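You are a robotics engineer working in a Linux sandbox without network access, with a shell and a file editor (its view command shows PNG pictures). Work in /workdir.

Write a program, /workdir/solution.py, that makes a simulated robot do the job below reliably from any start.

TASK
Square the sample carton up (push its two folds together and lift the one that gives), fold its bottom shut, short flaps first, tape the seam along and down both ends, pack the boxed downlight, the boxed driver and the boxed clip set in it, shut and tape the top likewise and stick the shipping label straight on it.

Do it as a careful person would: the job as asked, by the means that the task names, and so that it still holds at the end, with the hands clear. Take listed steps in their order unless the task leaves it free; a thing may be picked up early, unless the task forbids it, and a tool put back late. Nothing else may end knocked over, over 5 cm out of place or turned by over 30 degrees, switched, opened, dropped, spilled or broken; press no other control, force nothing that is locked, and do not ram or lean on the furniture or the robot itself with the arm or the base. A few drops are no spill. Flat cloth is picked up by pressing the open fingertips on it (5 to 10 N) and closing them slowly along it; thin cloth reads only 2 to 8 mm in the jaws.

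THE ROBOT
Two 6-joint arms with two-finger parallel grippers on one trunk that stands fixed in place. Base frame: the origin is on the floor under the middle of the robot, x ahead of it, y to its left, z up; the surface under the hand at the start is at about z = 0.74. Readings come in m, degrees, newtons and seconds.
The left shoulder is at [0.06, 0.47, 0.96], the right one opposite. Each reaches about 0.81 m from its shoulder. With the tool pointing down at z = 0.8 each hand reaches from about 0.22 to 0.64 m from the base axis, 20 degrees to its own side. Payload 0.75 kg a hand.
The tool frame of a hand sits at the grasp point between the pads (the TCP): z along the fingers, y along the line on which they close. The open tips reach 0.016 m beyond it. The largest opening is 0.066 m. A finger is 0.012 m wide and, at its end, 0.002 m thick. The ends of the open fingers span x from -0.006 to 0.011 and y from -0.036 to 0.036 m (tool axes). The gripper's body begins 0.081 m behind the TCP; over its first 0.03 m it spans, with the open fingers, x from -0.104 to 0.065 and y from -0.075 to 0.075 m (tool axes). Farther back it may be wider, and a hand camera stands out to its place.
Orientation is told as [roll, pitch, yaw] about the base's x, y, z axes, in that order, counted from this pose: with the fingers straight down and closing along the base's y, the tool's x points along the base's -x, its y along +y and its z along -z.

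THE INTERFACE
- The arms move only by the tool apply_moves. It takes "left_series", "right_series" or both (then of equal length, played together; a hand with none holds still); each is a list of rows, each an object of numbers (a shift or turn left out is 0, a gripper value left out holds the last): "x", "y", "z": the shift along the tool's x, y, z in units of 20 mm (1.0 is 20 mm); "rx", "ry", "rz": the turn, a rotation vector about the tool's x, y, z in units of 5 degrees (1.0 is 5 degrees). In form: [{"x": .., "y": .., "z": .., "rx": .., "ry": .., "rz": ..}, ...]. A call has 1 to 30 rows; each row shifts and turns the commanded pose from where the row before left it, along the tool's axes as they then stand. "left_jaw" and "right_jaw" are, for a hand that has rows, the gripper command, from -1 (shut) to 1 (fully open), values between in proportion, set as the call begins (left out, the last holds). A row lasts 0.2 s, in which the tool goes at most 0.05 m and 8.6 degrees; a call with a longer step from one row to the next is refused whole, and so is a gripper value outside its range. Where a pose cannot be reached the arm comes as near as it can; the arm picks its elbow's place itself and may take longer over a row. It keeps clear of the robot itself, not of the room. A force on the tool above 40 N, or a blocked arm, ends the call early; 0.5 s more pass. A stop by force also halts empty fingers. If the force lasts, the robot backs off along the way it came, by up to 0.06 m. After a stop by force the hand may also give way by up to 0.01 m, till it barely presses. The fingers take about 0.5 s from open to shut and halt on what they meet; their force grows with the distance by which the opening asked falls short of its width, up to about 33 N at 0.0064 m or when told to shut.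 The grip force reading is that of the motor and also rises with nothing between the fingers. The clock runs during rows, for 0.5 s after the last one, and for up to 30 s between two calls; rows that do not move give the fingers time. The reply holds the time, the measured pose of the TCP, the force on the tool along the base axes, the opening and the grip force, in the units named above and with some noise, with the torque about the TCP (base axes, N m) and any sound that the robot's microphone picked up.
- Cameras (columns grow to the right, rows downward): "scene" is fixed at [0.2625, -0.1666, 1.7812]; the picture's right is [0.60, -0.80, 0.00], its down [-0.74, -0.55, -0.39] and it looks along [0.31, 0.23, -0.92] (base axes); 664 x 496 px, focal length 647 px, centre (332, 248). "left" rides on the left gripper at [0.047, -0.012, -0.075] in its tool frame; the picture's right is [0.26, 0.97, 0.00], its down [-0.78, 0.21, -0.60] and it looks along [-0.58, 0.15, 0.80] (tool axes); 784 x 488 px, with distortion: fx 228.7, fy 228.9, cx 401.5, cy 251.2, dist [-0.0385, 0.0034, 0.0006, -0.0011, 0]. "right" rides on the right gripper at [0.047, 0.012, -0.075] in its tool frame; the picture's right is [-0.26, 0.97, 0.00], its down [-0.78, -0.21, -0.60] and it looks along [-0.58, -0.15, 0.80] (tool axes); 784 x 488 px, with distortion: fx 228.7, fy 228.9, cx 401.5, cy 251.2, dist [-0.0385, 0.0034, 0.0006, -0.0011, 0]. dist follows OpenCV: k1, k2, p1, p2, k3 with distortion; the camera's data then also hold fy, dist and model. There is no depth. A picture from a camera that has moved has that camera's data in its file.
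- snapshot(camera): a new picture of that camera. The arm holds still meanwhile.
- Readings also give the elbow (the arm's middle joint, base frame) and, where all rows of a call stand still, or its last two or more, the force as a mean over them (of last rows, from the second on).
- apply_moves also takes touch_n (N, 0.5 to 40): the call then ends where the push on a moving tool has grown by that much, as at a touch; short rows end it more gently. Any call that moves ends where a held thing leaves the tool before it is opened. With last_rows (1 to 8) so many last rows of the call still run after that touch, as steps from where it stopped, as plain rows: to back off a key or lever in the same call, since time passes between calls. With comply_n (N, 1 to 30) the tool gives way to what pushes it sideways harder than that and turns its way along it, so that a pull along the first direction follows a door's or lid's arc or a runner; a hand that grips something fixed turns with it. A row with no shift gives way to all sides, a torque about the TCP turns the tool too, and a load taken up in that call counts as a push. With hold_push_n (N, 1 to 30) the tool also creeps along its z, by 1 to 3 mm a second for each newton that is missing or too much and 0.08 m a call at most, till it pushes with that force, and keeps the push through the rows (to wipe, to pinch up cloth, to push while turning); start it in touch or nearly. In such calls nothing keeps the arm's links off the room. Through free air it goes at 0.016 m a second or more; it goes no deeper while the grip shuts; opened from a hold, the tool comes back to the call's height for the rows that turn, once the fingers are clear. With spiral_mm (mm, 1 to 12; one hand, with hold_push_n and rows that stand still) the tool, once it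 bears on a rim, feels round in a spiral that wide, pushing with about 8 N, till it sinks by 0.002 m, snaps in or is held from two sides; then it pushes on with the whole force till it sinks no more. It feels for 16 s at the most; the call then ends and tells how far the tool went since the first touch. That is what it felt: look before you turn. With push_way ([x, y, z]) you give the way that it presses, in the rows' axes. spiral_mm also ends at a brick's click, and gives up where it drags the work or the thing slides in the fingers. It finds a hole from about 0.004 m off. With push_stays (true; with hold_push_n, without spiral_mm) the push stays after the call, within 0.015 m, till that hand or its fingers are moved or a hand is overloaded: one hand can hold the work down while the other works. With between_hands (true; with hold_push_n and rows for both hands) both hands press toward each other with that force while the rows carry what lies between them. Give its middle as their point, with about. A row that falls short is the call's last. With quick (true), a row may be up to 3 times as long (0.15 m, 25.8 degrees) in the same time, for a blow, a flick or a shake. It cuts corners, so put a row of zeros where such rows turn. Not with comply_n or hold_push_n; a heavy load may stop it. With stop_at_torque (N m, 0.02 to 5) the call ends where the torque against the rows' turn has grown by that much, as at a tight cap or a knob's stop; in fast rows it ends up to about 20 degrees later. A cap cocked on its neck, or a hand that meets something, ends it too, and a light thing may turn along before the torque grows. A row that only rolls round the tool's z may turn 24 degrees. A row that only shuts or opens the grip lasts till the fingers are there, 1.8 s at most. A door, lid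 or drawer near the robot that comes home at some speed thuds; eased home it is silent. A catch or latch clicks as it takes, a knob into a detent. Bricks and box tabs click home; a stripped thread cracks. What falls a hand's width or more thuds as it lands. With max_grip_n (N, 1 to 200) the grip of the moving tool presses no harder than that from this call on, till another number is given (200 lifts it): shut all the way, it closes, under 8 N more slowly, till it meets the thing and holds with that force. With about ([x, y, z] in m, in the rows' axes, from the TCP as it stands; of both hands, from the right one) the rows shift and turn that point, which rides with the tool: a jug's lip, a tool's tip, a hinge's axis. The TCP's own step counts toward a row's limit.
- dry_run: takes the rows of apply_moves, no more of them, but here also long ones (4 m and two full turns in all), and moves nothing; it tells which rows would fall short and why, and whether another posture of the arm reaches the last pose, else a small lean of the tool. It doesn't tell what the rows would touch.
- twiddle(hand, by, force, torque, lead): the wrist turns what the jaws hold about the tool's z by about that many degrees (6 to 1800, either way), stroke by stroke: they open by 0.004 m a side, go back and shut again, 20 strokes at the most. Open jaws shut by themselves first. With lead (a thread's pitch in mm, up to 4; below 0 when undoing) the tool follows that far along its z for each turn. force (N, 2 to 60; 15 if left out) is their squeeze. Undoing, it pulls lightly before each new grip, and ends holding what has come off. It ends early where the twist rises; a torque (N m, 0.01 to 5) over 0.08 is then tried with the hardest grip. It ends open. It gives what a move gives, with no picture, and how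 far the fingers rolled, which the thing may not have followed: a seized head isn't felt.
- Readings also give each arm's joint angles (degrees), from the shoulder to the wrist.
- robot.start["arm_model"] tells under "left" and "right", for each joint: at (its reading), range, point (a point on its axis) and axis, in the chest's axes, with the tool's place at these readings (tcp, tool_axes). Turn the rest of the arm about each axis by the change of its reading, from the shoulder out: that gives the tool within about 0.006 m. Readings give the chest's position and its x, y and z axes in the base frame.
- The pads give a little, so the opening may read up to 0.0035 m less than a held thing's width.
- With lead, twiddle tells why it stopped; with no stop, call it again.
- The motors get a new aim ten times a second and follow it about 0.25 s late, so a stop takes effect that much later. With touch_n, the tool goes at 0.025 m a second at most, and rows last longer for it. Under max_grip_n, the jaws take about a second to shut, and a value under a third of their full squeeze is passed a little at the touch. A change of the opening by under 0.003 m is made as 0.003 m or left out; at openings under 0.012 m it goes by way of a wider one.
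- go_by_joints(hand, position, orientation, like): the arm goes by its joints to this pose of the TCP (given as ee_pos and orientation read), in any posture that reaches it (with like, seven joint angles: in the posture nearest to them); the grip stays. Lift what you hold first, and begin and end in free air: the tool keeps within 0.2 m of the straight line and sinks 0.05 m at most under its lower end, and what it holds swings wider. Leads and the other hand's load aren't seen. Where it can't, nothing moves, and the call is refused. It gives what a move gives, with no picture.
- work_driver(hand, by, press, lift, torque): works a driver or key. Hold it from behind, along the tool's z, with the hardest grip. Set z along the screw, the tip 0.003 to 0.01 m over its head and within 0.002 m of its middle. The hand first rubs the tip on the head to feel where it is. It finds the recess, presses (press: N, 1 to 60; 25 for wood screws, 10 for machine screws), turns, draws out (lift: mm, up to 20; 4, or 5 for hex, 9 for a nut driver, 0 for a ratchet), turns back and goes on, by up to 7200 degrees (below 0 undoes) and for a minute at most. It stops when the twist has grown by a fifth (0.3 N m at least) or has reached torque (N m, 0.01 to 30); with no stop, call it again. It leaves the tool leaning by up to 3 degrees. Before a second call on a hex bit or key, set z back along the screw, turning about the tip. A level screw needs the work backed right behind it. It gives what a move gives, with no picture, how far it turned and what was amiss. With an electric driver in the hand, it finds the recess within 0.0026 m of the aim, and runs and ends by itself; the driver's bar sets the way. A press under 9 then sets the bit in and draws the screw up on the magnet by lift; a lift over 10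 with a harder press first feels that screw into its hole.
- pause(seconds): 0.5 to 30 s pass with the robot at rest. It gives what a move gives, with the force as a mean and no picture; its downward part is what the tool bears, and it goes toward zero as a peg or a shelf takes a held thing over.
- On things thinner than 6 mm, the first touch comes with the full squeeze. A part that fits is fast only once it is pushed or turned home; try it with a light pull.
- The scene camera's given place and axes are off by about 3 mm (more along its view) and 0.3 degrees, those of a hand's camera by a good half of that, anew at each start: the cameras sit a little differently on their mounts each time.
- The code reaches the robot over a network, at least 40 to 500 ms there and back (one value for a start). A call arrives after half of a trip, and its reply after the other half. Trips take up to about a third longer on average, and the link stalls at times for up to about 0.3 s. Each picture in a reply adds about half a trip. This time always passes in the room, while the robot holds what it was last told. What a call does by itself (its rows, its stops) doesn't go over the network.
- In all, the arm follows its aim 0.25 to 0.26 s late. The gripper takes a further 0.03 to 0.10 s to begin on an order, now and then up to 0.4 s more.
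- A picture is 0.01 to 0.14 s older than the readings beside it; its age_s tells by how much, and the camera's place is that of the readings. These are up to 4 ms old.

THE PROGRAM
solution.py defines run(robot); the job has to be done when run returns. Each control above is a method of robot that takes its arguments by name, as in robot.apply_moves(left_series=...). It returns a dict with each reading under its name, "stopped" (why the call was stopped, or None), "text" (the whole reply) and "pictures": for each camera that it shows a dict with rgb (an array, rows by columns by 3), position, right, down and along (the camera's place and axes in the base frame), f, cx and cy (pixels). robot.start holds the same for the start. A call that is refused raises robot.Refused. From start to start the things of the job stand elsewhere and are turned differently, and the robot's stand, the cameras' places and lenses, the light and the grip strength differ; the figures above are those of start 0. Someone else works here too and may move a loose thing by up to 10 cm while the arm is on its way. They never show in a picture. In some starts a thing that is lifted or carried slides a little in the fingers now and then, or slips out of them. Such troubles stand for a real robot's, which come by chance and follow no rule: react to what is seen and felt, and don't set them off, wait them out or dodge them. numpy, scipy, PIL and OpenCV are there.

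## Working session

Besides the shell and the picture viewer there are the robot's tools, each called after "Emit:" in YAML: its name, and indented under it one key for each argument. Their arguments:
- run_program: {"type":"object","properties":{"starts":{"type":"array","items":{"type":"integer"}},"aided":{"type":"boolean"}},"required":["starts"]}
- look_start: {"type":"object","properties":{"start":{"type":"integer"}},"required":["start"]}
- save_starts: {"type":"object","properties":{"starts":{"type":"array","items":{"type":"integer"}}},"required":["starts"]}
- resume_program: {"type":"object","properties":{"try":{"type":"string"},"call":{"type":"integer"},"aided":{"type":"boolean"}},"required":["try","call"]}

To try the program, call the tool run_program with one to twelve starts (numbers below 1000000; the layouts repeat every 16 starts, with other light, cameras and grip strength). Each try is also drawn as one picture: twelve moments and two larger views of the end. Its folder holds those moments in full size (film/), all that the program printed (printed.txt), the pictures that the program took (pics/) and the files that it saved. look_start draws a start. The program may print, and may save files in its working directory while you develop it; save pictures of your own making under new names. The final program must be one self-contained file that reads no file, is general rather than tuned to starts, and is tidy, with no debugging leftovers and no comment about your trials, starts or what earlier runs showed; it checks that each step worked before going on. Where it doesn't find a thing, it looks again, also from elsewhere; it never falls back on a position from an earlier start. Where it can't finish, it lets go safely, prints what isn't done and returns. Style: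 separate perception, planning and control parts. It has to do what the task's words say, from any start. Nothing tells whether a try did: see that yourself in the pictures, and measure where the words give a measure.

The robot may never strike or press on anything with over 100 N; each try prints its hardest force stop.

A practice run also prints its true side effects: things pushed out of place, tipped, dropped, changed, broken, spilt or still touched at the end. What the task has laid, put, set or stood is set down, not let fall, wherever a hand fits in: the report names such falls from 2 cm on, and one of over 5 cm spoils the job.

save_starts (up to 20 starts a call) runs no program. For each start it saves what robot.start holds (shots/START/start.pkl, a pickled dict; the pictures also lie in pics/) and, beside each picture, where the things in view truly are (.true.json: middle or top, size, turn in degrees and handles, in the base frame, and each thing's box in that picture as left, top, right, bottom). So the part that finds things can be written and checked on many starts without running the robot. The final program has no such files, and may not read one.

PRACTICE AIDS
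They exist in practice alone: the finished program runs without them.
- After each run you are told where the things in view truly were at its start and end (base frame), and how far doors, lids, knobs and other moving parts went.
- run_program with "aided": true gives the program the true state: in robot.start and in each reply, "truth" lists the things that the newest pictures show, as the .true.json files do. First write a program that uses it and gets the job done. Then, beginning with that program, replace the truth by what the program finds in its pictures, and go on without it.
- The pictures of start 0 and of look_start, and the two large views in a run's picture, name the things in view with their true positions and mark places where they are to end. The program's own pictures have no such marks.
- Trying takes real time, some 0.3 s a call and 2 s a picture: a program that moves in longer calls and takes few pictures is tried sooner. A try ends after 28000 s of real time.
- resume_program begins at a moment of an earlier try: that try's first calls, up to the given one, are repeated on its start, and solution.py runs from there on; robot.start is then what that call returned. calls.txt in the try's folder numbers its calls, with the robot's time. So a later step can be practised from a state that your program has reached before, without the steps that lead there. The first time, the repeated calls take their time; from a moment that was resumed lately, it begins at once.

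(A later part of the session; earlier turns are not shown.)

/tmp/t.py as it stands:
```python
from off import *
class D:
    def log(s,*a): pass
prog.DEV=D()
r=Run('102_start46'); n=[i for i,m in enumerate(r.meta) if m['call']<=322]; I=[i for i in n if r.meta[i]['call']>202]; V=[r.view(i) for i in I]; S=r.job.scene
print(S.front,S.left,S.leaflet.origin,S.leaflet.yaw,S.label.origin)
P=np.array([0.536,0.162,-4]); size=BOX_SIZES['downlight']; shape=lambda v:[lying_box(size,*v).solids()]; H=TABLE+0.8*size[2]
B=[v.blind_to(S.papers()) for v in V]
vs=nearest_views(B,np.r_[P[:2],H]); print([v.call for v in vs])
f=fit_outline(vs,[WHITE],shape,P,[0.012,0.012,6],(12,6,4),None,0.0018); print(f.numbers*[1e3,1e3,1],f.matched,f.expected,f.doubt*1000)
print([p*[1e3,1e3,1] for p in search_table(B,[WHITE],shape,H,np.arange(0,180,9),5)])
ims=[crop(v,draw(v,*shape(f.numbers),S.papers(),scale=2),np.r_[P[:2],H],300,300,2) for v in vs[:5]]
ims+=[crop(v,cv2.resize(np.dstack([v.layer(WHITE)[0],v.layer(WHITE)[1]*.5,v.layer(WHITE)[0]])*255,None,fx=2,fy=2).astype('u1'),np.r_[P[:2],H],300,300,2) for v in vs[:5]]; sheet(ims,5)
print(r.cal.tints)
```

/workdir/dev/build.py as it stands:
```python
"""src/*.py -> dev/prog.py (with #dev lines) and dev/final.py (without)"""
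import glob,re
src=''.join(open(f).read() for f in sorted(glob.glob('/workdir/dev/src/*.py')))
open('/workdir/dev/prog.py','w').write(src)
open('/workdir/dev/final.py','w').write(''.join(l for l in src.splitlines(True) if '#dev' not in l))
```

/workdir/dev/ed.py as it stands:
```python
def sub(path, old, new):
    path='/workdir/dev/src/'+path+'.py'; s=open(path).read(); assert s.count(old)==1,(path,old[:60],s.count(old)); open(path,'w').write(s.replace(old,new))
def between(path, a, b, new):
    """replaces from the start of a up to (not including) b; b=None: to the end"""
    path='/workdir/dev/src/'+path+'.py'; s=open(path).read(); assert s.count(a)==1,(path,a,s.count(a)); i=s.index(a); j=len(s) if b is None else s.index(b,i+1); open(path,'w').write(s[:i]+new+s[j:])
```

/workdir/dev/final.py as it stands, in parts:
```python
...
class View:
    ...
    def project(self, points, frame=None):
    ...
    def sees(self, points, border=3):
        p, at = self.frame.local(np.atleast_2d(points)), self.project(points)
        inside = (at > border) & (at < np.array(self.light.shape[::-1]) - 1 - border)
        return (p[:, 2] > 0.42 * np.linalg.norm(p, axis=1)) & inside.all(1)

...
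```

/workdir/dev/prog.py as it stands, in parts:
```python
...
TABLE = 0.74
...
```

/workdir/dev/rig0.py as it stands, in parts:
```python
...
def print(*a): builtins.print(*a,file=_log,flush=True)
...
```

View /workdir/pics/m.png

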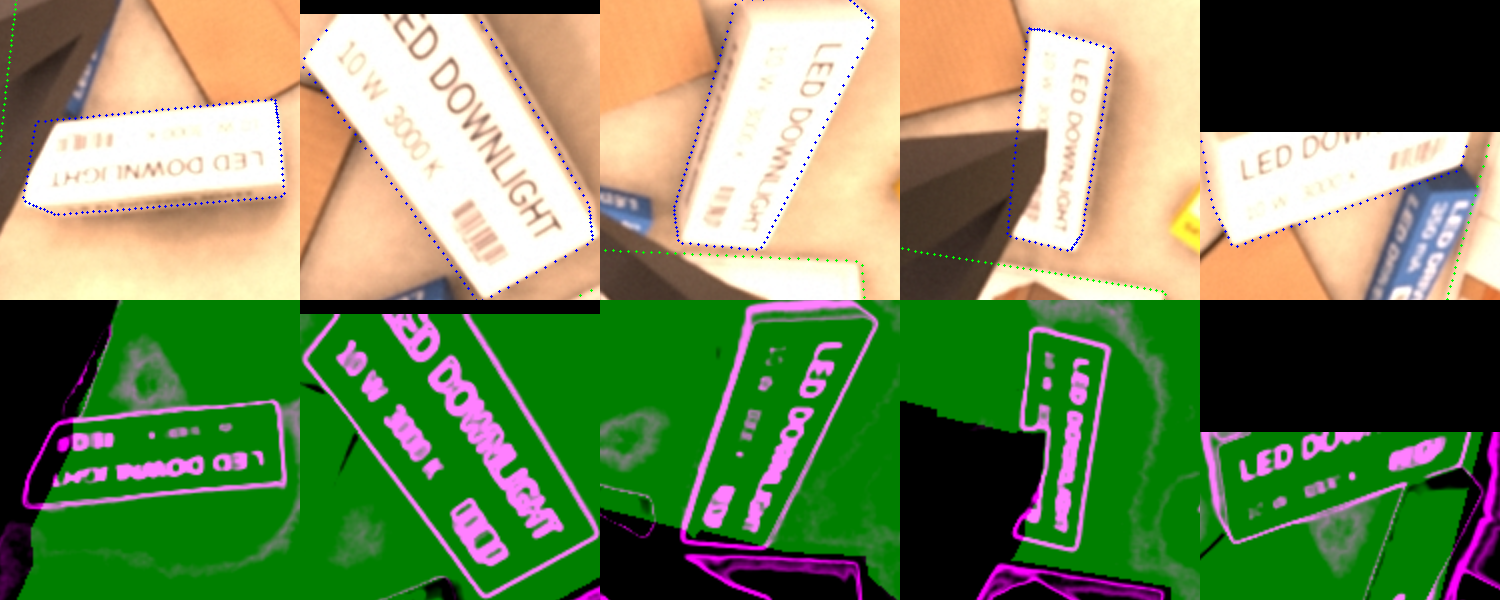

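```bash
cd /workdir; cat dev/src/30_perception.py
```

```text
# ======================================================================================
# Perception: pictures, colours and outlines
# ======================================================================================

@dataclass(frozen=True)
class Colour:
    """A colour as log(R/G) and log(G/B), counted from the table's, which cancels light and cast."""
    chroma: tuple
    stray: float
    strongest: float = 3.5
    dimmest: float = 0.28
    on_dark: bool = False
    stickers: bool = False


CARD = Colour((0.16, 0.19), 0.06)
WHITE = Colour((-0.033, -0.072), 0.045, strongest=2.8, dimmest=0.45)
PAPER = Colour((-0.045, -0.10), 0.05, strongest=2.0, dimmest=0.8, on_dark=True)
BLUE = Colour((-0.42, -0.5), 0.14, dimmest=0.15, stickers=True)
YELLOW = Colour((0.12, 1.05), 0.17, stickers=True)
RED = Colour((0.7, -0.03), 0.13, dimmest=0.2)
HUB = replace(RED, on_dark=True)
GLOSSY_RED = Colour((0.15, -0.12), 0.3, strongest=9.0, dimmest=0.22, on_dark=True)
TAPE = Colour((0.36, 0.46), 0.1, dimmest=0.2)

# The top view on which pictures are laid out; where things lie on it, and how far a falling gun may tumble.
CELL = 0.004
PLAN_X, PLAN_Y = np.arange(0.12, 0.92, CELL), np.arange(-0.9, 0.58, CELL)
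GRID = np.dstack(np.meshgrid(PLAN_X, PLAN_Y, indexing="ij"))
WORK_AREA = (np.abs(GRID[..., 0] - 0.47) < 0.27) & (GRID[..., 1] > -0.66)
WIDE_AREA = (GRID[..., 0] > 0.2) & (GRID[..., 1] < 0.2)


class View:
    """One picture, with its colours, the place of its camera, and each arm's joints and opening."""

    def __init__(self, camera, picture, arms):
        self.camera, self.arms = camera, arms
        axes = Rotation.from_matrix(np.column_stack([picture[k] for k in ("right", "down", "along")])).as_matrix()
        self.given = self.frame = Frame(picture["position"], axes)
        self.focal = np.array([picture["f"], picture.get("fy", picture["f"])])
        self.centre = np.array([picture["cx"], picture["cy"]]) - 0.5
        self.distortion = np.array(picture.get("dist", [0.0] * 5), float)
        soft = cv2.GaussianBlur(np.asarray(picture["rgb"], np.float32)[..., :3], (0, 0), 0.7) + 4
        self.light, self.chroma = soft.mean(2), -np.diff(np.log(soft), axis=2)
        self.tint, self.level, self.bias = np.zeros(2), 160.0, 0.0
        self.clear = np.ones(self.light.shape, np.uint8)
        self.rgb = np.asarray(picture["rgb"])[..., :3]  #dev

    def project(self, points, frame=None):
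        p = (frame or self.frame).local(np.atleast_2d(points))
        x, y = (p[:, :2] / np.maximum(p[:, 2:], 0.4 * np.linalg.norm(p, axis=1)[:, None])).T
        k1, k2, p1, p2, k3 = self.distortion
        r = x * x + y * y
        s = 1 + r * (k1 + r * (k2 + r * k3))
        bent = [x * s + 2 * p1 * x * y + p2 * (r + 2 * x * x), y * s + p1 * (r + 2 * y * y) + 2 * p2 * x * y]
        return np.column_stack(bent) * self.focal + self.centre

    def rays(self, pixels):
        straight = cv2.undistortPoints(((pixels - self.centre) / self.focal)[:, None], np.eye(3), self.distortion)
        return np.insert(straight[:, 0], 2, 1.0, axis=1) @ self.frame.axes.T

    def sees(self, points, border=3):
        p, at = self.frame.local(np.atleast_2d(points)), self.project(points)
        inside = (at > border) & (at < np.array(self.light.shape[::-1]) - 1 - border)
        return (p[:, 2] > 0.42 * np.linalg.norm(p, axis=1)) & inside.all(1)

    def covered(self, solids):
        """The pixels that these solids cover."""
        image = np.zeros(self.light.shape, np.uint8)
        for part in solids.blocks():
            skin = Solids([part]).skin(0.03)
            ahead = self.frame.local(skin)[:, 2] > 0.003
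            if ahead.sum() >= 3:
                cv2.fillConvexPoly(image, cv2.convexHull(np.rint(self.project(skin[ahead])).astype(np.int32)), 1)
        return image

    def blind_to(self, solids):
        """This view without the pixels on and close to these solids."""
        view = copy.copy(self)
        view.clear = self.clear * (1 - cv2.dilate(self.covered(solids), np.ones((5, 5), np.uint8)))
        return view

    def seen_from(self, frame):
        view = copy.copy(self)
        view.frame = frame
        return view

    def shows(self, point):
        return bool(self.sees(point)[0] and self.clear[tuple(self.project(point)[0, ::-1].astype(int))])

    def plan(self, image, height):
        """The image laid out on the table's top view at a height; zero where it shows nothing."""
        points = np.insert(GRID, 2, height, axis=2).reshape(-1, 3)
        at = np.where(self.sees(points)[:, None], self.project(points), -9).astype(np.float32)
        return cv2.remap(image.astype(np.float32), at.reshape(len(PLAN_X), -1, 2), None, cv2.INTER_LINEAR)

    def guess_tint(self):
        """The table's colour, found as the one that stands beside the carton's in the picture."""
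        light, chroma = self.plan(self.light, TABLE), self.plan(self.chroma, TABLE)
        chroma = chroma[light > 70]
        bins = np.arange(-0.205, 0.6, 0.01)
        counts = cv2.GaussianBlur(np.histogram2d(*chroma.T, bins=[bins, bins])[0], (0, 0), 1.5)
        da, db = (round(c / 0.01) for c in CARD.chroma)
        both = counts[:-da, :-db] * counts[da:, db:]
        tint = bins[list(np.unravel_index(both.argmax(), both.shape))] + 0.005
        card = chroma[(np.abs(chroma - tint - CARD.chroma) < 0.05).all(1)]
        return np.median(card, 0) - CARD.chroma if len(card) > 300 else np.full(2, np.nan)

    def set_tint(self, tint):
        self.tint = tint
        table = self.light[self.bare_table()]
        if len(table) > 2000:
            self.level = float(np.percentile(table, 60))

    def bare_table(self):
        return (np.abs(self.chroma - self.tint) < [0.045, 0.055]).all(2) & (self.light > 75)

    def layer(self, colour):
        """For each pixel, how much it has of the colour, and how sure that is: the robot is dark."""
        a, b = np.moveaxis(self.chroma - self.tint.astype(np.float32), 2, 0)
        ca, cb = colour.chroma
        size = math.hypot(ca, cb)
        along, across = (ca * a + cb * b) / size ** 2, (cb * a - ca * b) / size
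        light = self.light / self.level
        share = (np.clip(along, 0, 1) * np.clip(2 - np.abs(across) / colour.stray / (0.7 + 0.3 * np.abs(along)), 0, 1)
                 * np.clip(2 * (colour.strongest - along) + 1, 0, 1) * np.clip((light - colour.dimmest) / 0.1 + 1, 0, 1))
        if colour.stickers:
            around = cv2.morphologyEx((share > 0.6).astype(np.uint8), cv2.MORPH_CLOSE, np.ones((3, 3), np.uint8))
            outlines = cv2.findContours(around, cv2.RETR_EXTERNAL, cv2.CHAIN_APPROX_SIMPLE)[0]
            around = cv2.drawContours(around, [cv2.convexHull(outline) for outline in outlines], -1, 1, -1)
            share = np.maximum(share, cv2.erode(around, np.ones((3, 3), np.uint8)))
        sure = np.maximum(np.clip((light - max(colour.dimmest, 0.42)) / 0.1 + 0.5, 0, 1), share > 0.8)
        return share, self.clear * (np.ones_like(sure) if colour.on_dark else sure)


class Edges:
    """Where a colour really ends in a view, near samples of the outline that some solids would have."""
    FLANK = 4

    def __init__(self, view, layer, solids, reach, screen=None):
        eye, focal = view.frame.origin, view.focal[0]
        which, local, outward = solids.outline(eye, 6 / focal, 1.5 / focal)
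        rays = solids.points(which, local) - eye
        keep = view.sees(eye + rays)
        if screen is not None:
            keep &= screen.hits(eye, rays) > 0.995
        which, local, outward, rays = which[keep], local[keep], outward[keep], rays[keep]
        at = view.project(eye + rays)
        normal = (view.project(eye + rays + 1e-4 * np.cross(outward, rays)) - at)[:, ::-1] * [1, -1]
        normal *= np.sign(((view.project(eye + rays + 1e-4 * outward) - at) * normal).sum(1))[:, None]
        normal /= np.linalg.norm(normal, axis=1)[:, None] + 1e-12
        found, good, plain = self.scan(layer, at, normal, reach)
        self.view, self.expected = view, int((plain | good).sum())
        self.which, self.local, self.normal = which[good], local[good], normal[good]
        self.found = (at + found[:, None] * normal)[good]

    def scan(self, layer, at, normal, reach):
        """Along each normal: how far out the step lies, whether it is one, and whether one could show."""
        w = self.FLANK
        steps = np.arange(-reach - w, reach + w + 1)
        line = (at[:, None] + steps[None, :, None] * normal[:, None])[..., ::-1].transpose(2, 0, 1)
        share, sure = (map_coordinates(image, line, order=1) for image in layer)
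        total = np.cumsum(np.pad((2 * share - 1) * sure, ((0, 0), (1, 0))), 1)
        mid = np.arange(w, len(steps) - w)
        score = (total[:, mid] - total[:, mid - w] - total[:, mid + w + 1] + total[:, mid + 1]) / (2 * w)
        best = np.argmax(score - 0.15 * np.abs(steps[mid]) / reach, 1)
        rows, window = np.arange(len(best))[:, None], mid[best][:, None] + np.arange(-w, w + 1)
        step = share[rows, window]
        high, low = step[:, :2].mean(1)[:, None], step[:, -2:].mean(1)[:, None]
        width = np.clip((step[:, 1:-1] - low) / np.maximum(high - low, 0.1), -0.2, 1.2).sum(1)
        good = (score[rows[:, 0], best] > 0.5) & (sure[rows, window].min(1) > 0.3)
        return steps[mid[best]] - w + 0.5 + width, good, sure[:, reach:reach + 2 * w + 1].min(1) > 0.5

    def agreeing(self, solids, frame, pixels, metres):
        """How many of the edges found lie this near to the outline of the solids."""
        far = np.linalg.norm(solids.points(self.which, self.local) - frame.origin, axis=1)
        return int((np.abs(self.misses(solids, frame)) < np.maximum(pixels, metres * self.view.focal[0] / far)).sum())

    def misses(self, solids, frame=None):
        """By how many pixels the outline of the solids lies outside the edges found."""
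        at = self.view.project(solids.points(self.which, self.local), frame)
        return ((at - self.found) * self.normal).sum(1) - self.view.bias


def robust_fit(misses, numbers, prior, spread, noise):
    """The numbers near the prior that make most misses small, and how uncertain each of them stays."""
    for _ in range(2):
        miss = misses(numbers)
        slope = np.column_stack([(misses(numbers + 1e-3 * step) - miss) / 1e-3 for step in np.diag(spread)])
        change = np.zeros(len(numbers))
        for widen in (4, 3, 2, 1.5, 1, 1, 1):
            weight = 0.3 / ((widen * noise) ** 2 + (miss + slope @ change) ** 2)
            normal = slope.T @ (weight[:, None] * slope) + np.eye(len(numbers))
            change = np.linalg.solve(normal, (prior - numbers) / spread - slope.T @ (weight * miss))
        numbers = numbers + change * spread
    return numbers, np.sqrt(np.diag(np.linalg.inv(normal))) * spread


@dataclass
class Fit:
    """A fitted shape: its numbers, their uncertainty, and how much of its outline the pictures bear out."""
    numbers: np.ndarray
    doubt: np.ndarray
    matched: int
    expected: int

    @property
    def share(self):
        return self.matched / max(self.expected, 1)

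    @property
    def merit(self):
        return self.matched - 0.5 * (self.expected - self.matched)


def fit_outline(views, colours, shape, prior, spread, reaches=(12, 6, 4), screen=None, slack=0.0, start=None,
                camera=lambda view, numbers: view.frame):
    """Fits the numbers from which shape() makes solids, one set for each colour, to the views."""
    prior, spread = np.array(prior, float), np.array(spread, float)
    layers = [(view, k, view.layer(colour)) for view in views for k, colour in enumerate(colours)]
    numbers = prior if start is None else start

    def misses(values):
        parts, frames = shape(values), {view: camera(view, values) for view in views}
        return np.concatenate([found.misses(parts[k], frames[view]) for view, k, found in edges])

    for reach in reaches:
        solids = shape(numbers)
        others = [[part for part in solids + [screen] if part is not None and part is not own] for own in solids]
        screens = [sum(parts[1:], parts[0]) if parts else None for parts in others]
        edges = [(view, k, Edges(view.seen_from(camera(view, numbers)), layer, solids[k], reach, screens[k]))
                 for view, k, layer in layers]
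        numbers, doubt = robust_fit(misses, numbers, prior, spread, max(0.5, reach / 8))
    solids = shape(numbers)
    matched = sum(found.agreeing(solids[k], camera(view, numbers), 0.45 * reaches[-1], slack) for view, k, found in edges)
    return Fit(numbers, doubt, matched, sum(found.expected for *_, found in edges))


def shadow(solids, eye, height, middle, radius=None):
    """What the solids cover on the top view at a height, seen from the eye, in cells round the middle."""
    cells = []
    for centre, axes, half in solids.blocks():
        rays = centre + (CORNERS * half) @ axes.T - eye
        spots = eye + rays * ((height - eye[2]) / np.minimum(rays[:, 2:], -0.03))
        cells.append(np.clip((spots - middle)[:, 1::-1] / CELL, -90, 90))
    radius = radius or int(np.abs(cells).max()) + 8
    image = np.zeros((2 * radius + 1, 2 * radius + 1), np.uint8)
    for spots in cells:
        cv2.fillConvexPoly(image, cv2.convexHull(np.rint((spots + radius) * 8).astype(np.int32)), 1, shift=3)
    return image


def peaks(scores, yaws, count):
    """The x, y and yaw of the highest scores on the top view, well apart from each other."""
    places = []
    while len(places) < count and scores.max() > 0:
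        k, i, j = np.unravel_index(scores.argmax(), scores.shape)
        places.append(np.array([PLAN_X[i], PLAN_Y[j], yaws[k]]))
        scores[:, np.hypot(*(GRID - places[-1][:2]).T).T < 0.05] = 0
    return places


def cover_score(plan, solids, eye, height, middle):
    """For each cell: how well the solids, moved there from the middle, cover what the plan holds."""
    inside = shadow(solids, eye, height, middle)
    rim = cv2.dilate(inside, np.ones((7, 7), np.uint8)) - inside
    core = cv2.erode(inside, np.ones((9, 9), np.uint8))
    return cv2.filter2D(plan, -1, (inside - 0.7 * core - rim).astype(np.float32), borderType=cv2.BORDER_CONSTANT)


def evidence(view, colour, height):
    share, sure = view.layer(colour)
    return view.plan((2 * share - 1) * sure, height)


def search_table(views, colours, shape, height, yaws, count, area=WORK_AREA):
    """The likeliest places of a low thing, from a top view in which the steepest looks count most."""
    steep = [(1 + ((GRID - view.frame.origin[:2]) ** 2).sum(2) / (view.frame.origin[2] - height) ** 2) ** -3
             * view.plan(view.clear, height) for view in views]
    plans = [(sum(weight * evidence(view, colour, height) for view, weight in zip(views, steep))
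              / (sum(steep) + 0.05)).astype(np.float32) for colour in colours]
    scores = [sum(cover_score(plan, solids, 100 * Z, height, ZERO) for plan, solids in zip(plans, shape([0, 0, yaw])))
              for yaw in yaws]
< truncated lines 287-411 >
...p.r_[spot[:2], height], 3)
            yield from close and search_near(close, colours, shape, height, yaws, spot, 0.06 if near is None else 0.14)

    found = []
    for way, shape in enumerate(shapes):
        for guess in guesses(shape):
            fit = fit_place(views, colours, shape, height, guess, screen, lenient=near is not None)
            if fit:
                DEV.fit = fit if not found or fit.share > max(found)[0] else DEV.fit  #dev
                found.append((fit.share, way, tuple(fit.numbers)))
                if fit.share > 0.85:
                    return way, fit.numbers
    return (max(found)[1], np.array(max(found)[2])) if found else None


def flat_shape(place):
    return [flat_carton(*place).solids()]


def guess_flat_carton(views):
    """Roughly the flat carton's x, y and yaw, from views whose cameras are not yet known well."""
    found = find_flat_carton([view for view in views if view.camera == "scene"])
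    return search_table(views, [CARD], flat_shape, TABLE, np.arange(30, 151, 4), 1)[0] if found is None else found


def find_flat_carton(views, near=None, screen=None):
    """The flat carton's x, y and yaw, or None."""
    found = locate(views, [CARD], [flat_shape], TABLE, np.arange(30, 151, 4), near, screen)
    return found and found[1]


def find_box(views, name, papers, near=None, floor=TABLE, screen=None):
    """The named box where it lies, on a broad or on a narrow side, or None. A white one does not show against papers."""
    if BOX_COLOURS[name] is WHITE:
        views = [view.blind_to(papers) for view in views]
    length, wide, high = BOX_SIZES[name]
    sizes = [(length, wide, high), (length, high, wide)]
    shapes = [lambda v, size=size: [lying_box(size, *v, floor).solids()] for size in sizes]
    found = locate(views, [BOX_COLOURS[name]], shapes, floor + 0.8 * high, np.arange(0, 180, 9), near, screen)
    return found and lying_box(sizes[found[0]], *found[1], floor)


def gun_parts(frame):
    return [part.placed(frame) for part in [GUN_HANDLE, *GUN_HUBS, GUN_ROLL, GUN_PLATE]]


def find_gun(views, near=None, screen=None):
    """The frame of the tape gun, however it rests on the table, or None."""
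    shapes = [lambda v, rest=rest: gun_parts(resting_gun(*v, rest)) for rest in GUN_RESTS]
    found = locate(views, GUN_COLOURS, shapes, TABLE + 0.045, np.arange(-180, 180, 8), near, screen, WIDE_AREA)
    return found and resting_gun(*found[1], GUN_RESTS[found[0]])


def find_label(views):
    """The frame of the label on its feeder, or None. It is the white patch with the dark feeder round it."""
    height, yaws = TABLE + FEEDER_HEIGHT, np.arange(-60, 61, 6)
    paper = sum(view.plan(view.layer(PAPER)[0] * view.clear, height) for view in views)
    dark = sum(view.plan((view.light < 0.55 * view.level) * view.clear, height) for view in views)
    scores = []
    for yaw in yaws:
        white, feeder = (shadow(part.placed(standing(0, 0, height, yaw)), 100 * Z, height, ZERO, 32).astype(np.float32)
                         for part in (LABEL, FEEDER))
        scores.append(cv2.filter2D(paper, -1, white) * cv2.filter2D(dark, -1, feeder * (1 - white)))
    for place in peaks(np.array(scores) * (GRID[..., 1] > -0.66), yaws, 5):
        fit = fit_place(views, [PAPER], lambda v: [LABEL.placed(standing(*v[:2], height, v[2]))], height, place)
        DEV.fit = fit  #dev
        if fit:
            return standing(*fit.numbers[:2], height, fit.numbers[2])
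    return None


def fit_held_label(views, held, droops, screen):
    """The frame of the pinched third of the label, from where it should be, or None."""
    def slid(numbers):
        return held @ Frame([*numbers[:2], 0], turn(Z, numbers[2]))

    fits = [fit_outline(views, [PAPER], lambda v: [drooping_label(slid(v), v[3:])], [0, 0, yaw, *droops],
                        [0.005, 0.005, 6, 3, 3], screen=screen) for yaw in (0, 12, -12)]
    fit = max(fits, key=lambda fit: fit.merit)
    DEV.log("   held label", fit.numbers * [1e3, 1e3, 1, 1, 1], fit.matched, fit.expected)  #dev
    return slid(fit.numbers) if fit.share > 0.5 and fit.matched >= 15 else None


def find_laid_label(views, near, screen):
    """The frame of the label where it lies flat, near a given frame, or None."""
    height = near.origin[2]
    found = locate(views, [PAPER], [lambda v: [LABEL.placed(standing(*v[:2], height, v[2]))]], height,
                   near.yaw + np.arange(-30, 31, 6), np.r_[near.origin[:2], near.yaw], screen)
    return found and standing(*found[1][:2], height, found[1][2])


def find_table(views):
    """The table's front edge (x), its left edge (y), and a frame at the foot of the leaflet that stands on it."""
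    votes = np.zeros(GRID.shape[:2])
    for view in views:
        table = view.bare_table() | (view.layer(CARD)[0] > 0.6)
        votes += view.plan(np.where(table, 1.0, -0.5 * (view.light > 0.5 * view.level) - 0.02) * view.clear, TABLE)
    table = cv2.medianBlur((votes > 0).astype(np.uint8), 5) > 0
    front = PLAN_X[np.argmax(table[:, np.abs(PLAN_Y) < 0.35].mean(1) > 0.5)]
    left = PLAN_Y[::-1][np.argmax(table[np.abs(PLAN_X - 0.48) < 0.18].mean(0)[::-1] > 0.4)]
    yaws, scores = np.arange(-20, 21, 1.5), []
    for yaw in yaws:
        before, behind = (shadow(Solids([block([x, -LEAFLET_HALF, 0], [x + 0.012, LEAFLET_HALF, 0])]).placed(
            standing(0, 0, TABLE, yaw)), 100 * Z, TABLE, ZERO, 56).astype(np.float32) for x in (-0.014, 0.002))
        scores.append(cv2.filter2D(table.astype(np.float32), -1, before / before.sum() - behind / behind.sum()))
    x, y, yaw = peaks(np.array(scores) * (np.abs(GRID - [0.69, 0.0]) < [0.19, 0.6]).all(2), yaws, 1)[0]
    return front, left, standing(x, y, TABLE, yaw)


def carton_numbers(carton):
    """The numbers by which a carton is fitted, x, y and yaw first; their spread; and what makes a carton of them."""
    def upright(x, y, yaw, corner, *upper):
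        return upright_carton(x, y, yaw, corner, upper, carton.closed_below)

    if carton.lies:
        return np.r_[carton.ground.origin[:2], carton.ground.yaw + 90, carton.corner], [0.012, 0.012, 6, 12], lying_carton
    return (np.r_[carton.frame.origin[:2], carton.frame.yaw, carton.corner, carton.upper],
            np.r_[0.012, 0.012, 6, 3, np.where(carton.upper > 85, 2, 6)], upright)


def looks_likelier(views, solids, others):
    """Whether the views clearly show card where only these solids would be, or none where only the others would."""
    gain = area = 0.0
    for view in views:
        share, sure = view.layer(CARD)
        here, there = view.covered(solids), view.covered(others)
        for sign, only in ((1, here > there), (-1, there > here)):
            only = cv2.erode(only.astype(np.uint8), np.ones((4, 4), np.uint8)) * sure
            gain, area = gain + sign * (only * (2 * share - 1)).sum(), area + only.sum()
    DEV.gains = getattr(DEV, "gains", []) + [(int(gain), int(area))]  #dev
    return gain > 40 + 0.15 * area


def find_carton(views, guesses, screen):
    """The carton that fits the views, from guesses of how it stands, the likeliest first; or None."""
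    def fitted(guess, searching):
        numbers, spread, make = carton_numbers(guess)
        places = [numbers[:3]]
        if searching:
            places += search_near(views, [CARD], lambda place: [make(*place, *numbers[3:]).solids()],
                                  guess.frame.origin[2], numbers[2] + np.arange(-32, 33, 4), numbers, 0.13)
        fit = max((fit_outline(views, [CARD], lambda values: [make(*values).solids()], np.r_[place, numbers[3:]], spread,
                               (14, 8, 5, 4), screen, 0.0025) for place in places), key=lambda fit: fit.merit)
        return fit, make(*fit.numbers)

    DEV.gains = []  #dev
    for searching in (False, True):
        found = [fitted(guess, searching) for guess in guesses]
        best = max(fit.merit for fit, _ in found)
        (fit, carton), *rivals = [option for option in found if option[0].merit >= best - 0.3 * abs(best)]
        for other_fit, other in rivals:
            if looks_likelier(views, other.solids(), carton.solids()):
                fit, carton = other_fit, other
        if fit.share > 0.8:
            break
    DEV.fits = "%d/%d doubt %.1f %s %s" % (fit.matched, fit.expected, fit.doubt[:2].max() * 1000, [int(f[0].merit) for f in found], DEV.gains)  #dev
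    return carton if fit.share > 0.6 and fit.matched >= 40 and fit.doubt[:2].max() < 0.0015 else None


def shown_at(view, image, points, screen):
    """What an image made from the view holds at these points; masked where the view does not show them."""
    eye, at = view.frame.origin, view.project(points).T[::-1]
    shown = view.sees(points) & (screen.hits(eye, points - eye) > 1) & (map_coordinates(view.clear, at, order=0) > 0)
    return np.ma.array(map_coordinates(image, at, order=1), mask=~shown)


def seen_inside(views, carton, name):
    """How much of a box is to be seen in the open carton, as a share of its top."""
    length, width, height = BOX_SIZES[name]
    grid = itertools.product(np.arange(-LENGTH / 2, LENGTH / 2, CELL), np.arange(-WIDTH / 2, WIDTH / 2, CELL))
    points = carton.frame.at([(x, y, height - SHORT_HINGE) for x, y in grid])
    shares = [shown_at(view, view.layer(BOX_COLOURS[name])[0], points, carton.solids()) for view in views]
    return max((share.filled(0) > 0.6).sum() for share in shares) * CELL ** 2 / (length * width)


def seam_spots(part):
    """Points along the middle of a part of the seam, in the carton's frame."""
    if part == TOP:
        return np.array([[x, 0.0, LID + 0.001] for x in np.arange(-0.11, 0.111, 0.01)])
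    return np.array([[part * (END + 0.001), 0.0, LID - down] for down in (0.012, 0.031, 0.05)])


def bare_parts(views, carton, screen):
    """The parts of the seam with a spot that is seen to be hardly more orange than the card beside it."""
    def orange(view, spots, aside):
        across = [carton.frame.at(spots + y * Y) for y in np.r_[aside, np.negative(aside)]]
        return np.ma.median(np.ma.stack([shown_at(view, view.chroma.sum(2), points, screen) for points in across]), 0)

    def contrasts(spots):
        seen = [orange(view, spots, (0.006, 0.012)) - orange(view, spots, (0.04, 0.05)) for view in views]
        return np.ma.median(np.ma.stack(seen), 0)

    DEV.log("   seam", *[(contrasts(seam_spots(part)) * 100).filled(-99).astype(int) for part in SEAM_PARTS])  #dev
    return [part for part in SEAM_PARTS if (contrasts(seam_spots(part)) < 0.18).filled(False).any()]


HELD_GUN_COLOURS = [GLOSSY_RED, HUB, HUB, TAPE]


def held_gun_parts(frame):
    return [part.placed(frame) for part in (GUN_HANDLE, *GUN_HUBS, GUN_TAPE)]


def fit_held_gun(close, afar, ideal, hang):
    """Roughly how the gun hangs in the jaws, from the hand's view and the scene's, and from how it last hung.

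    The jaws let it turn about the grip and slide, even to the handle's end. The hub's rim gives another first guess.
    """
    def rim_misses(numbers):
        gun = ideal @ hanging(numbers)
        eye, ways = gun.local(close.frame.origin), close.rays(rim) @ gun.axes
        spots = eye + ways * (math.copysign(TAPE_HALF, eye[2]) - eye[2]) / ways[:, 2:]
        return np.r_[(np.hypot(*(spots[:, :2] - ROLL).T) - HUB_RADIUS) / 0.001, (numbers - hang) / spread]

    def refined(guess, reaches):
        return fit_outline([close, afar], HELD_GUN_COLOURS, lambda v: held_gun_parts(ideal @ hanging(v)), guess, spread, reaches)

    spread = np.array([0.005, 0.001, 0.003, 4, 6, 5])
    blobs = cv2.findContours((close.layer(HUB)[0] > 0.5).astype(np.uint8), cv2.RETR_EXTERNAL, cv2.CHAIN_APPROX_NONE)[0]
    rim = max((blob[:, 0] for blob in blobs if blob[:, 0, 1].min() < 3), key=len, default=np.zeros((0, 2)))
    rim = rim[rim.min(1) > 3][::6]
    guesses = [hang, least_squares(rim_misses, hang, x_scale=spread, loss="soft_l1").x] if len(rim) > 15 else [hang]
    fits = [refined(guess, (30, 16, 8, 7)) for guess in guesses]
    slips = list(itertools.product(np.arange(0.03, 0.11, 0.012), (-10, 8)))
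    for doubtful, least, settings, pries in ((0.55, 0.0, ((0.0, 0), (0.012, 12)), (-20, -12, -4, 4, 12)),
                                             (0.4, 0.5, slips, (-12, 0, 12))):
        if max(fits, key=lambda fit: fit.merit).share < doubtful:
            more = (refined(np.array([out, 0, -0.002, 0, droop, pry]), (30, 16, 8, 7))
                    for (out, droop), pry in itertools.product(settings, pries))
            fits += [fit for fit in more if fit.share > least]
    return refined(max(fits, key=lambda fit: fit.merit).numbers, (12, 8, 7))


@dataclass(frozen=True)
class Hold:
    """How the gun is held: its slip in the jaws, and the shift and turn by which the hand stands off its reading.

    The two are told apart, as the hand's camera goes with the hand, and as the jaws let the gun slip only in some ways.
    """
    slip: np.ndarray
    stray: np.ndarray = field(default_factory=lambda: np.zeros(6))
    spread: tuple = (0.004, 0.002, 0.003, 2, 6, 2) + (0.003,) * 3 + (1,) * 3
    LATER_SPREAD = (0.003, 0.0003, 0.001, 2, 4, 4) + (0.002,) * 3 + (0.7,) * 3

    @property
    def hang(self):
        """The slip that has the gun in the same place with the hand where it is read."""
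        gun = GUN_GRIP @ Frame(self.stray[:3], spin(self.stray[3:])) @ GUN_GRIP.inverse() @ hanging(self.slip)
        return np.r_[(gun.origin - GUN_GRIP.origin) @ gun.axes + GUN_GRIP.origin, rotvec(gun.axes)]

    def followed(self, close, afar, tcp, pry=0.0):
        """The hold that the hand's view and the scene's now show; it is thought to be pried so much farther."""
        def hand(numbers):
            return tcp @ Frame(numbers[6:9], spin(numbers[9:]))

        def parts(numbers):
            return held_gun_parts(hand(numbers) @ GUN_GRIP.inverse() @ hanging(numbers[:6]))

        def camera(view, numbers):
            return hand(numbers) @ tcp.inverse() @ view.frame if view is close else view.frame

        close.clear[:] = 1
        expected = replace(self, slip=self.slip + np.r_[ZERO, pry * Z])
        rough = fit_held_gun(close, afar, tcp @ GUN_GRIP.inverse(), expected.hang)
        DEV.log("   pressed" if pry else "   in hand", rough.numbers * [1e3, 1e3, 1e3, 1, 1, 1], rough.matched, rough.expected)  #dev
        if rough.share < 0.33:
            return expected
        kept, slid = np.r_[self.slip, self.stray], np.r_[self.slip, self.stray]
        kept[5], slid[[0, 4, 5]] = rough.numbers[5], rough.numbers[[0, 4, 5]]
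        prior = slid if abs(slid[0] - kept[0]) > 0.008 else kept
        fit = max((fit_outline([close, afar], HELD_GUN_COLOURS, parts, prior, self.spread, (24, 12, 7), start=start, camera=camera)
                   for start in (kept, slid)), key=lambda fit: fit.merit)
        DEV.fit = fit; DEV.log("      tracked", fit.numbers * (([1e3] * 3 + [1] * 3) * 2), fit.matched, fit.expected)  #dev
        return Hold(*np.split(fit.numbers, 2), self.LATER_SPREAD)
```

```bash
cd /workdir; sed -n 285,413p dev/src/30_perception.py
```

```text
    scores = [sum(cover_score(plan, solids, 100 * Z, height, ZERO) for plan, solids in zip(plans, shape([0, 0, yaw])))
              for yaw in yaws]
    return peaks(np.array(scores) * area, yaws, count)


def search_near(views, colours, shape, height, yaws, near, within, count=1):
    """The likeliest places of a thing near a given one, from its outline as each camera would see it."""
    middle = np.r_[near[:2], height]
    plans = [(view.frame.origin, k, evidence(view, colour, height)) for view in views for k, colour in enumerate(colours)]
    scores = []
    for yaw in yaws:
        parts = shape([*near[:2], yaw])
        scores.append(sum(cover_score(plan, parts[k], eye, height, middle) for eye, k, plan in plans))
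    scores = np.array(scores)
    scores[:, np.hypot(*(GRID - near[:2]).T).T > within] = 0
    return peaks(scores, yaws, count)


# ======================================================================================
# Perception: where the hands and the cameras truly are
# ======================================================================================

class Calibration:
    """Each arm's joint offsets, foot and camera mount, the scene camera's error, and the cameras' colours."""
    ARM_SPREAD = [2, 0.6, 0.6, 3, 2, 4] + [0.003] * 3 + [0.0016] * 3 + [0.18] * 3
    SCENE_SPREAD = [0.004] * 3 + [0.3] * 3
    SPREAD = np.array(ARM_SPREAD * 2 + SCENE_SPREAD + [0.5] * 3)
    CAMERAS = HANDS + ("scene",)

    def __init__(self, numbers=None):
        self.numbers = np.zeros(len(self.SPREAD)) if numbers is None else numbers
        self.tints = {}

    def of_arm(self, hand):
        """Joint offsets, shift of the foot, error of the camera's mount."""
        first = HANDS.index(hand) * len(self.ARM_SPREAD)
        return np.split(self.numbers[first:first + len(self.ARM_SPREAD)], [6, 9])

    def true_tcp(self, hand, joints):
        offsets, foot, _ = self.of_arm(hand)
        return Posture(hand, joints + offsets).tcp.shifted(foot)

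    def camera_frame(self, view):
        if view.camera == "scene":
            return view.given.nudged(self.numbers[-9:-3])
        joints = view.arms[view.camera][0]
        mount = Posture(view.camera, joints).tcp.inverse() @ view.given
        return self.true_tcp(view.camera, joints) @ mount.nudged(self.of_arm(view.camera)[2])

    def edge_bias(self, view):
        return self.numbers[-3:][self.CAMERAS.index(view.camera)]

    def correct(self, view):
        view.frame, view.bias = self.camera_frame(view), self.edge_bias(view)
        left, right = (arm_solids(hand, joints + self.of_arm(hand)[0], opening).placed(Frame(self.of_arm(hand)[1]))
                       for hand, (joints, opening) in view.arms.items())
        view.clear = 1 - view.covered(left + right)
        view.set_tint(self.tints[view.camera] if view.camera in self.tints else view.guess_tint())
        return view

    def learn_tints(self, views):
        for camera in {view.camera for view in views}:
            self.tints[camera] = np.nanmedian([view.guess_tint() for view in views if view.camera == camera], 0)


def aim_camera(view, solids):
    """Moves a view's camera till the solids of card fit its picture; gives the edges that it then finds."""
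    layer, start, change = view.layer(CARD), view.frame, np.zeros(6)
    for reach in (40, 25, 12, 6, 4):
        view.frame = start.nudged(change)
        edges = Edges(view, layer, solids, reach)
        change, _ = robust_fit(lambda c: edges.misses(solids, start.nudged(c)), change, np.zeros(6),
                               np.array([0.01] * 3 + [3.0] * 3), max(0.5, reach / 8))
    return edges


def calibrate(calibration, views, place):
    """Fits the calibration and the flat carton's x, y and yaw together, to views of that carton.

    Gives the carton's place and, for each view, the share of the outline that then fits.
    """
    def misses(values):
        trial, solids = Calibration(values[3:]), flat_carton(*values[:3]).solids()
        return np.concatenate([found.misses(solids, trial.camera_frame(found.view)) + found.view.bias
                               - trial.edge_bias(found.view) for found in edges])

    calibration.learn_tints(views)
    prior, spread = np.r_[place, np.zeros(len(Calibration.SPREAD))], np.r_[0.02, 0.02, 3.0, Calibration.SPREAD]
    numbers = np.r_[place, calibration.numbers]
    edges = [aim_camera(calibration.correct(view), flat_carton(*place).solids()) for view in views]
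    for noise, reach in ((3.0, 8), (0.8, 4), (0.4, 4)):
        numbers, _ = robust_fit(misses, numbers, prior, spread, noise)
        calibration.numbers, solids = numbers[3:], flat_carton(*numbers[:3]).solids()
        edges = [Edges(calibration.correct(view), view.layer(CARD), solids, reach) for view in views]
    return numbers[:3], [(np.abs(found.misses(solids)) < 1.5).sum() / max(found.expected, 30) for found in edges]


# ======================================================================================
# Perception: the things
# ======================================================================================

BOX_COLOURS = {"downlight": WHITE, "driver": BLUE, "clip set": YELLOW}
GUN_COLOURS = [HUB, HUB, HUB, replace(TAPE, on_dark=True)]


def nearest_views(views, point, count=7):
    return sorted((view for view in views if view.sees(point)[0]),
                  key=lambda view: norm(view.frame.origin - point) + 1.0 * (not view.shows(point)))[:count]


def fit_place(views, colours, shape, height, place, screen=None, lenient=False):
    """The fit of x, y and yaw from a rough place, or None where the pictures do not bear it out."""
    views = nearest_views(views, np.r_[place[:2], height])
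    reaches, slack = ((12, 8, 6), 0.004) if lenient else ((12, 6, 4), 0.0018)
    fit = views and fit_outline(views, colours, shape, place, [0.012, 0.012, 6], reaches, screen, slack)
    return fit if fit and fit.share > 0.65 and fit.matched >= 15 and fit.doubt[:2].max() < 0.003 else None


def locate(views, colours, shapes, height, yaws, near=None, screen=None, area=WORK_AREA):
    """Finds a thing on the table, near a place or anywhere. It may lie in several ways, each with its shape.

    Gives the number of the way and the thing's x, y and yaw, or None.
    """
    def guesses(shape):
        for spot in search_table(views, colours, shape, height, yaws, 5, area) if near is None else [near]:
            yield spot
            close = nearest_views(views, np.r_[spot[:2], height], 3)
            yield from close and search_near(close, colours, shape, height, yaws, spot, 0.06 if near is None else 0.14)
```

```bash
cd /workdir; cat dev/off.py; cat dev/t_boxes.py; cat >> /tmp/t.py <<'E'
for v in vs[:5]:
    for q in (np.r_[P[:2]+[0.0,0.0],TABLE+size[2]], np.r_[P[:2]+[0.06,0.05],TABLE],np.r_[P[:2]+[-0.06,0.05],TABLE]):
        u=v.project(q)[0].astype(int)
        if v.sees(q)[0]:
            patch=v.rgb[u[1]-6:u[1]+7,u[0]-6:u[0]+7].reshape(-1,3)
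            print(v.camera,v.tint.round(3),round(v.level),np.median(patch,0),end=' | ')
    print()
E
./py /tmp/t.py
```

```text
"""offline helpers: load the views of a run"""
import sys; sys.path.insert(0,'/workdir/dev')
from prog import *
import prog,pickle,glob,json,time,cmodel,os
from PIL import Image
np.set_printoptions(suppress=True,linewidth=220,precision=1)
def rundir(r): return r if r.startswith('/') else '/workdir/runs/'+r if os.path.isdir('/workdir/runs/'+r) else sorted(glob.glob('/workdir/runs/%s*'%r))[-1]
class Run:
    def __init__(s,r):
        s.dir=rundir(r); d=pickle.load(open(s.dir+'/dev.pkl','rb')); s.job,s.meta,s.moves=d['job'],d['views'],d['moves']; s.cal=s.job.rig.calibration; s.asks=d.get('asks')
        s.files=[f for f in sorted(glob.glob(s.dir+'/pics/*.png'),key=lambda f:int(os.path.basename(f).split('_')[0])) if not os.path.basename(f).startswith('000')][-len(s.meta):]
    def view(s,i,correct=True):
        m=s.meta[i]; f=s.files[i]; pic=json.load(open(f[:-4]+'.json')); pic['rgb']=np.array(Image.open(f)); assert m['camera'] in f
        v=View(m['camera'],pic,m['arms']); v.meta=m; v.call=m['call']; v.age=pic.get('age_s')
        s.cal.correct(v)
        return v
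    def at(s,call): return s.view([m['call'] for m in s.meta].index(call))
    def truth(s,upto=None):
        out={}
        for m in s.meta[:upto]: out.update({t['name']:t for t in m['truth'] or []})
        return out
def draw(view,*solids,scale=1,im=None):
    im=cv2.resize(view.rgb.astype('u1'),None,fx=scale,fy=scale,interpolation=cv2.INTER_CUBIC) if im is None else im
    for S,c in zip(solids,[(0,0,255),(0,255,0),(255,0,255),(0,255,255),(255,255,0),(255,0,0)]*3):
        which,local,_=S.outline(view.frame.origin,3/view.focal[0],1.5/view.focal[0]); P=S.points(which,local)
        if len(P):
            for u in view.project(P[view.sees(P)]): cv2.circle(im,(int((u[0]+.5)*scale),int((u[1]+.5)*scale)),1 if scale>1 else 0,c,-1)
    return im
def crop(view,im,point,w,h,scale=1):
    u=(view.project(point)[0]*scale).astype(int); im=np.pad(im,((h,h),(w,w),(0,0))); u=np.clip(u,0,np.array(im.shape[1::-1])-2*np.array([w,h]))+[w,h]
    return im[u[1]-h//2:u[1]+h//2,u[0]-w//2:u[0]+w//2]
def sheet(ims,cols,name='m'):
    h=max(i.shape[0] for i in ims); w=max(i.shape[1] for i in ims); ims=[np.pad(i,((0,h-i.shape[0]),(0,w-i.shape[1]),(0,0))) for i in ims]
    ims+=[ims[0]*0]*(-len(ims)%cols)
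    Image.fromarray(np.vstack([np.hstack(ims[i:i+cols]) for i in range(0,len(ims),cols)])).save('/workdir/pics/%s.png'%name)
from off import *
import re,harness; prog.DEV=harness.Dev(); prog.DEV.log=lambda *a:None
none=Solids([block([5,5,5],[5.1,5.1,5.1])])
for name in sys.argv[1:]:
  for d in sorted(glob.glob('/workdir/runs/'+name)):
    try: r=Run(d)
    except Exception as e: continue
    sc=r.job.scene; out=[]
    calls=[m['call'] for m in r.meta]
    done=set()
    for l in open(d+'/log.txt'):
        m=re.match(r'(\d+)/\d+ T est \[(.*?)\] (\S+) boxed downlight \[(.*?)\] yaw (\S+)',l)
        if not m or int(m[1]) not in calls: continue
        i=calls.index(int(m[1])); j=i
        while r.meta[j]['camera']!='scene' and j>0: j-=1
        vs=[r.view(k) for k in range(j,i+1)]
        t=np.array(m[4].split(),float)/1000; yaw=float(m[5])
        key=(m[4],len(vs),vs[-1].frame.origin.round(2).tobytes())
        if key in done: continue
        done.add(key)
        res=[]
        for papers in (none,sc.papers()):
            b=find_box(vs,'downlight',papers,np.r_[t[:2]+[0.004,-0.003],yaw+2],TABLE+0.011*(t[2]>0.768),sc.fixtures())
            res.append('--' if b is None else '%.0f/%.0f/%.0f%s'%(norm(b.frame.origin[:2]-t[:2])*1000,abs(wrap(b.frame.yaw-yaw,180)),prog.DEV.fit.share*100,'' if b.size[1]>b.size[2] else 'N'))
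        out.append(res[0] if res[0]==res[1] else '%s>%s'%tuple(res))
    print(os.path.basename(d),*out,flush=True)
0.18800000000000006 0.5080000000000012 [0.7 0.1 0.7] 1.0 [ 0.7 -0.3  0.8]
[219, 234, 231, 294, 240, 225, 228]
[533.6 163.5  -4.1] 86 232 [  0.4   0.2 278.8]
[array([ 724., -256.,  153.]), array([536., 164.,   0.]), array([ 696., -320.,  153.]), array([ 732., -132.,  162.]), array([568., 116.,  63.])]
{'left': array([0.2, 0.3]), 'scene': array([0.1, 0.2]), 'right': array([0. , 0.1])}
left [0.2 0.3] 214 [255. 255. 255.] | left [0.2 0.3] 214 [255. 216. 162.] | left [0.2 0.3] 214 [217. 164. 122.] | 
left [0.2 0.3] 215 [255. 255. 255.] | left [0.2 0.3] 215 [253. 195. 147.] | 
left [0.2 0.3] 215 [255. 255. 255.] | left [0.2 0.3] 215 [255. 220. 169.] | left [0.2 0.3] 215 [255. 255. 253.] | 
left [0.2 0.3] 216 [253. 240. 217.] | left [0.2 0.3] 216 [252. 191. 144.] | left [0.2 0.3] 216 [217. 165. 123.] | 
left [0.2 0.3] 214 [255. 255. 255.] | 
```

```bash
cd /workdir; ./py dev/t_boxes.py "102_*" > /tmp/before.txt 2>&1; cat > /tmp/e.py <<'E'
from ed import *
sub('30_perception','''    stickers: bool = False

''','''    stickers: bool = False
    pale: bool = False

''')
sub('30_perception','strongest=2.8, dimmest=0.45)','strongest=2.8, dimmest=0.45, pale=True)')
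sub('30_perception','strongest=2.0, dimmest=0.8, on_dark=True)','strongest=2.0, dimmest=0.8, on_dark=True, pale=True)')
sub('30_perception','''        self.tint, self.level, self.bias =''','''        self.burnt = soft[..., 0] > 253
        self.tint, self.level, self.bias =''')
sub('30_perception','''        if colour.stickers:
''','''        if colour.pale:
            # Where the red is burnt out, only green against blue tells; where all three are, it is white.
            share = np.where(self.burnt, np.clip(np.maximum(b / cb, (self.light - 254) / 3), 0, 1), share)
        if colour.stickers:
''')
E
./py /tmp/e.py; python3 dev/build.py; ./py /tmp/t.py | head -5; ./py dev/t_boxes.py "102_*" > /tmp/after.txt 2>&1; paste -d'\n' /tmp/before.txt /tmp/after.txt
```

```text
0.18800000000000006 0.5080000000000012 [0.7 0.1 0.7] 1.0 [ 0.7 -0.3  0.8]
[219, 234, 231, 294, 240, 225, 228]
[532.9 164.8  -3.9] 146 234 [  0.3   0.2 206.7]
[array([536., 164.,   0.]), array([484., 168., 171.]), array([588., 164.,   0.]), array([ 724., -256.,  153.]), array([568., 116.,  63.])]
{'left': array([0.2, 0.3]), 'scene': array([0.1, 0.2]), 'right': array([0. , 0.1])}
102_start11 5/0/98
102_start11 5/0/98
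102_start32 5/0/97>5/0/100 5/0/95>5/0/97
102_start32 5/0/97>5/0/100 5/0/95>5/0/97
102_start34 2/0/100 3/0/100 3/1/85
102_start34 2/0/100 3/0/100 3/1/85
102_start35 2/0/100 3/0/83
102_start35 2/0/100 3/0/83
102_start36 8/0/100 7/0/100 9/0/84
102_start36 8/0/100 7/0/100 9/0/84
102_start37 3/0/93>3/0/100 3/0/97>3/0/100 3/0/71>3/0/88
102_start37 3/0/93>3/0/100 3/0/97>3/0/100 3/0/71>3/0/88
102_start39 3/0/100 4/0/100
102_start39 3/0/100 4/0/100
102_start40 4/0/95
102_start40 4/0/95
102_start41 2/0/99>2/0/100 2/0/100
102_start41 2/0/99>2/0/100 2/0/100
102_start45 1/1/100 1/0/100 1/0/100
102_start45 1/1/100 1/0/100 1/0/100
102_start46
102_start46
102_start47 6/0/99 7/1/91
102_start47 6/0/99 7/1/91
```

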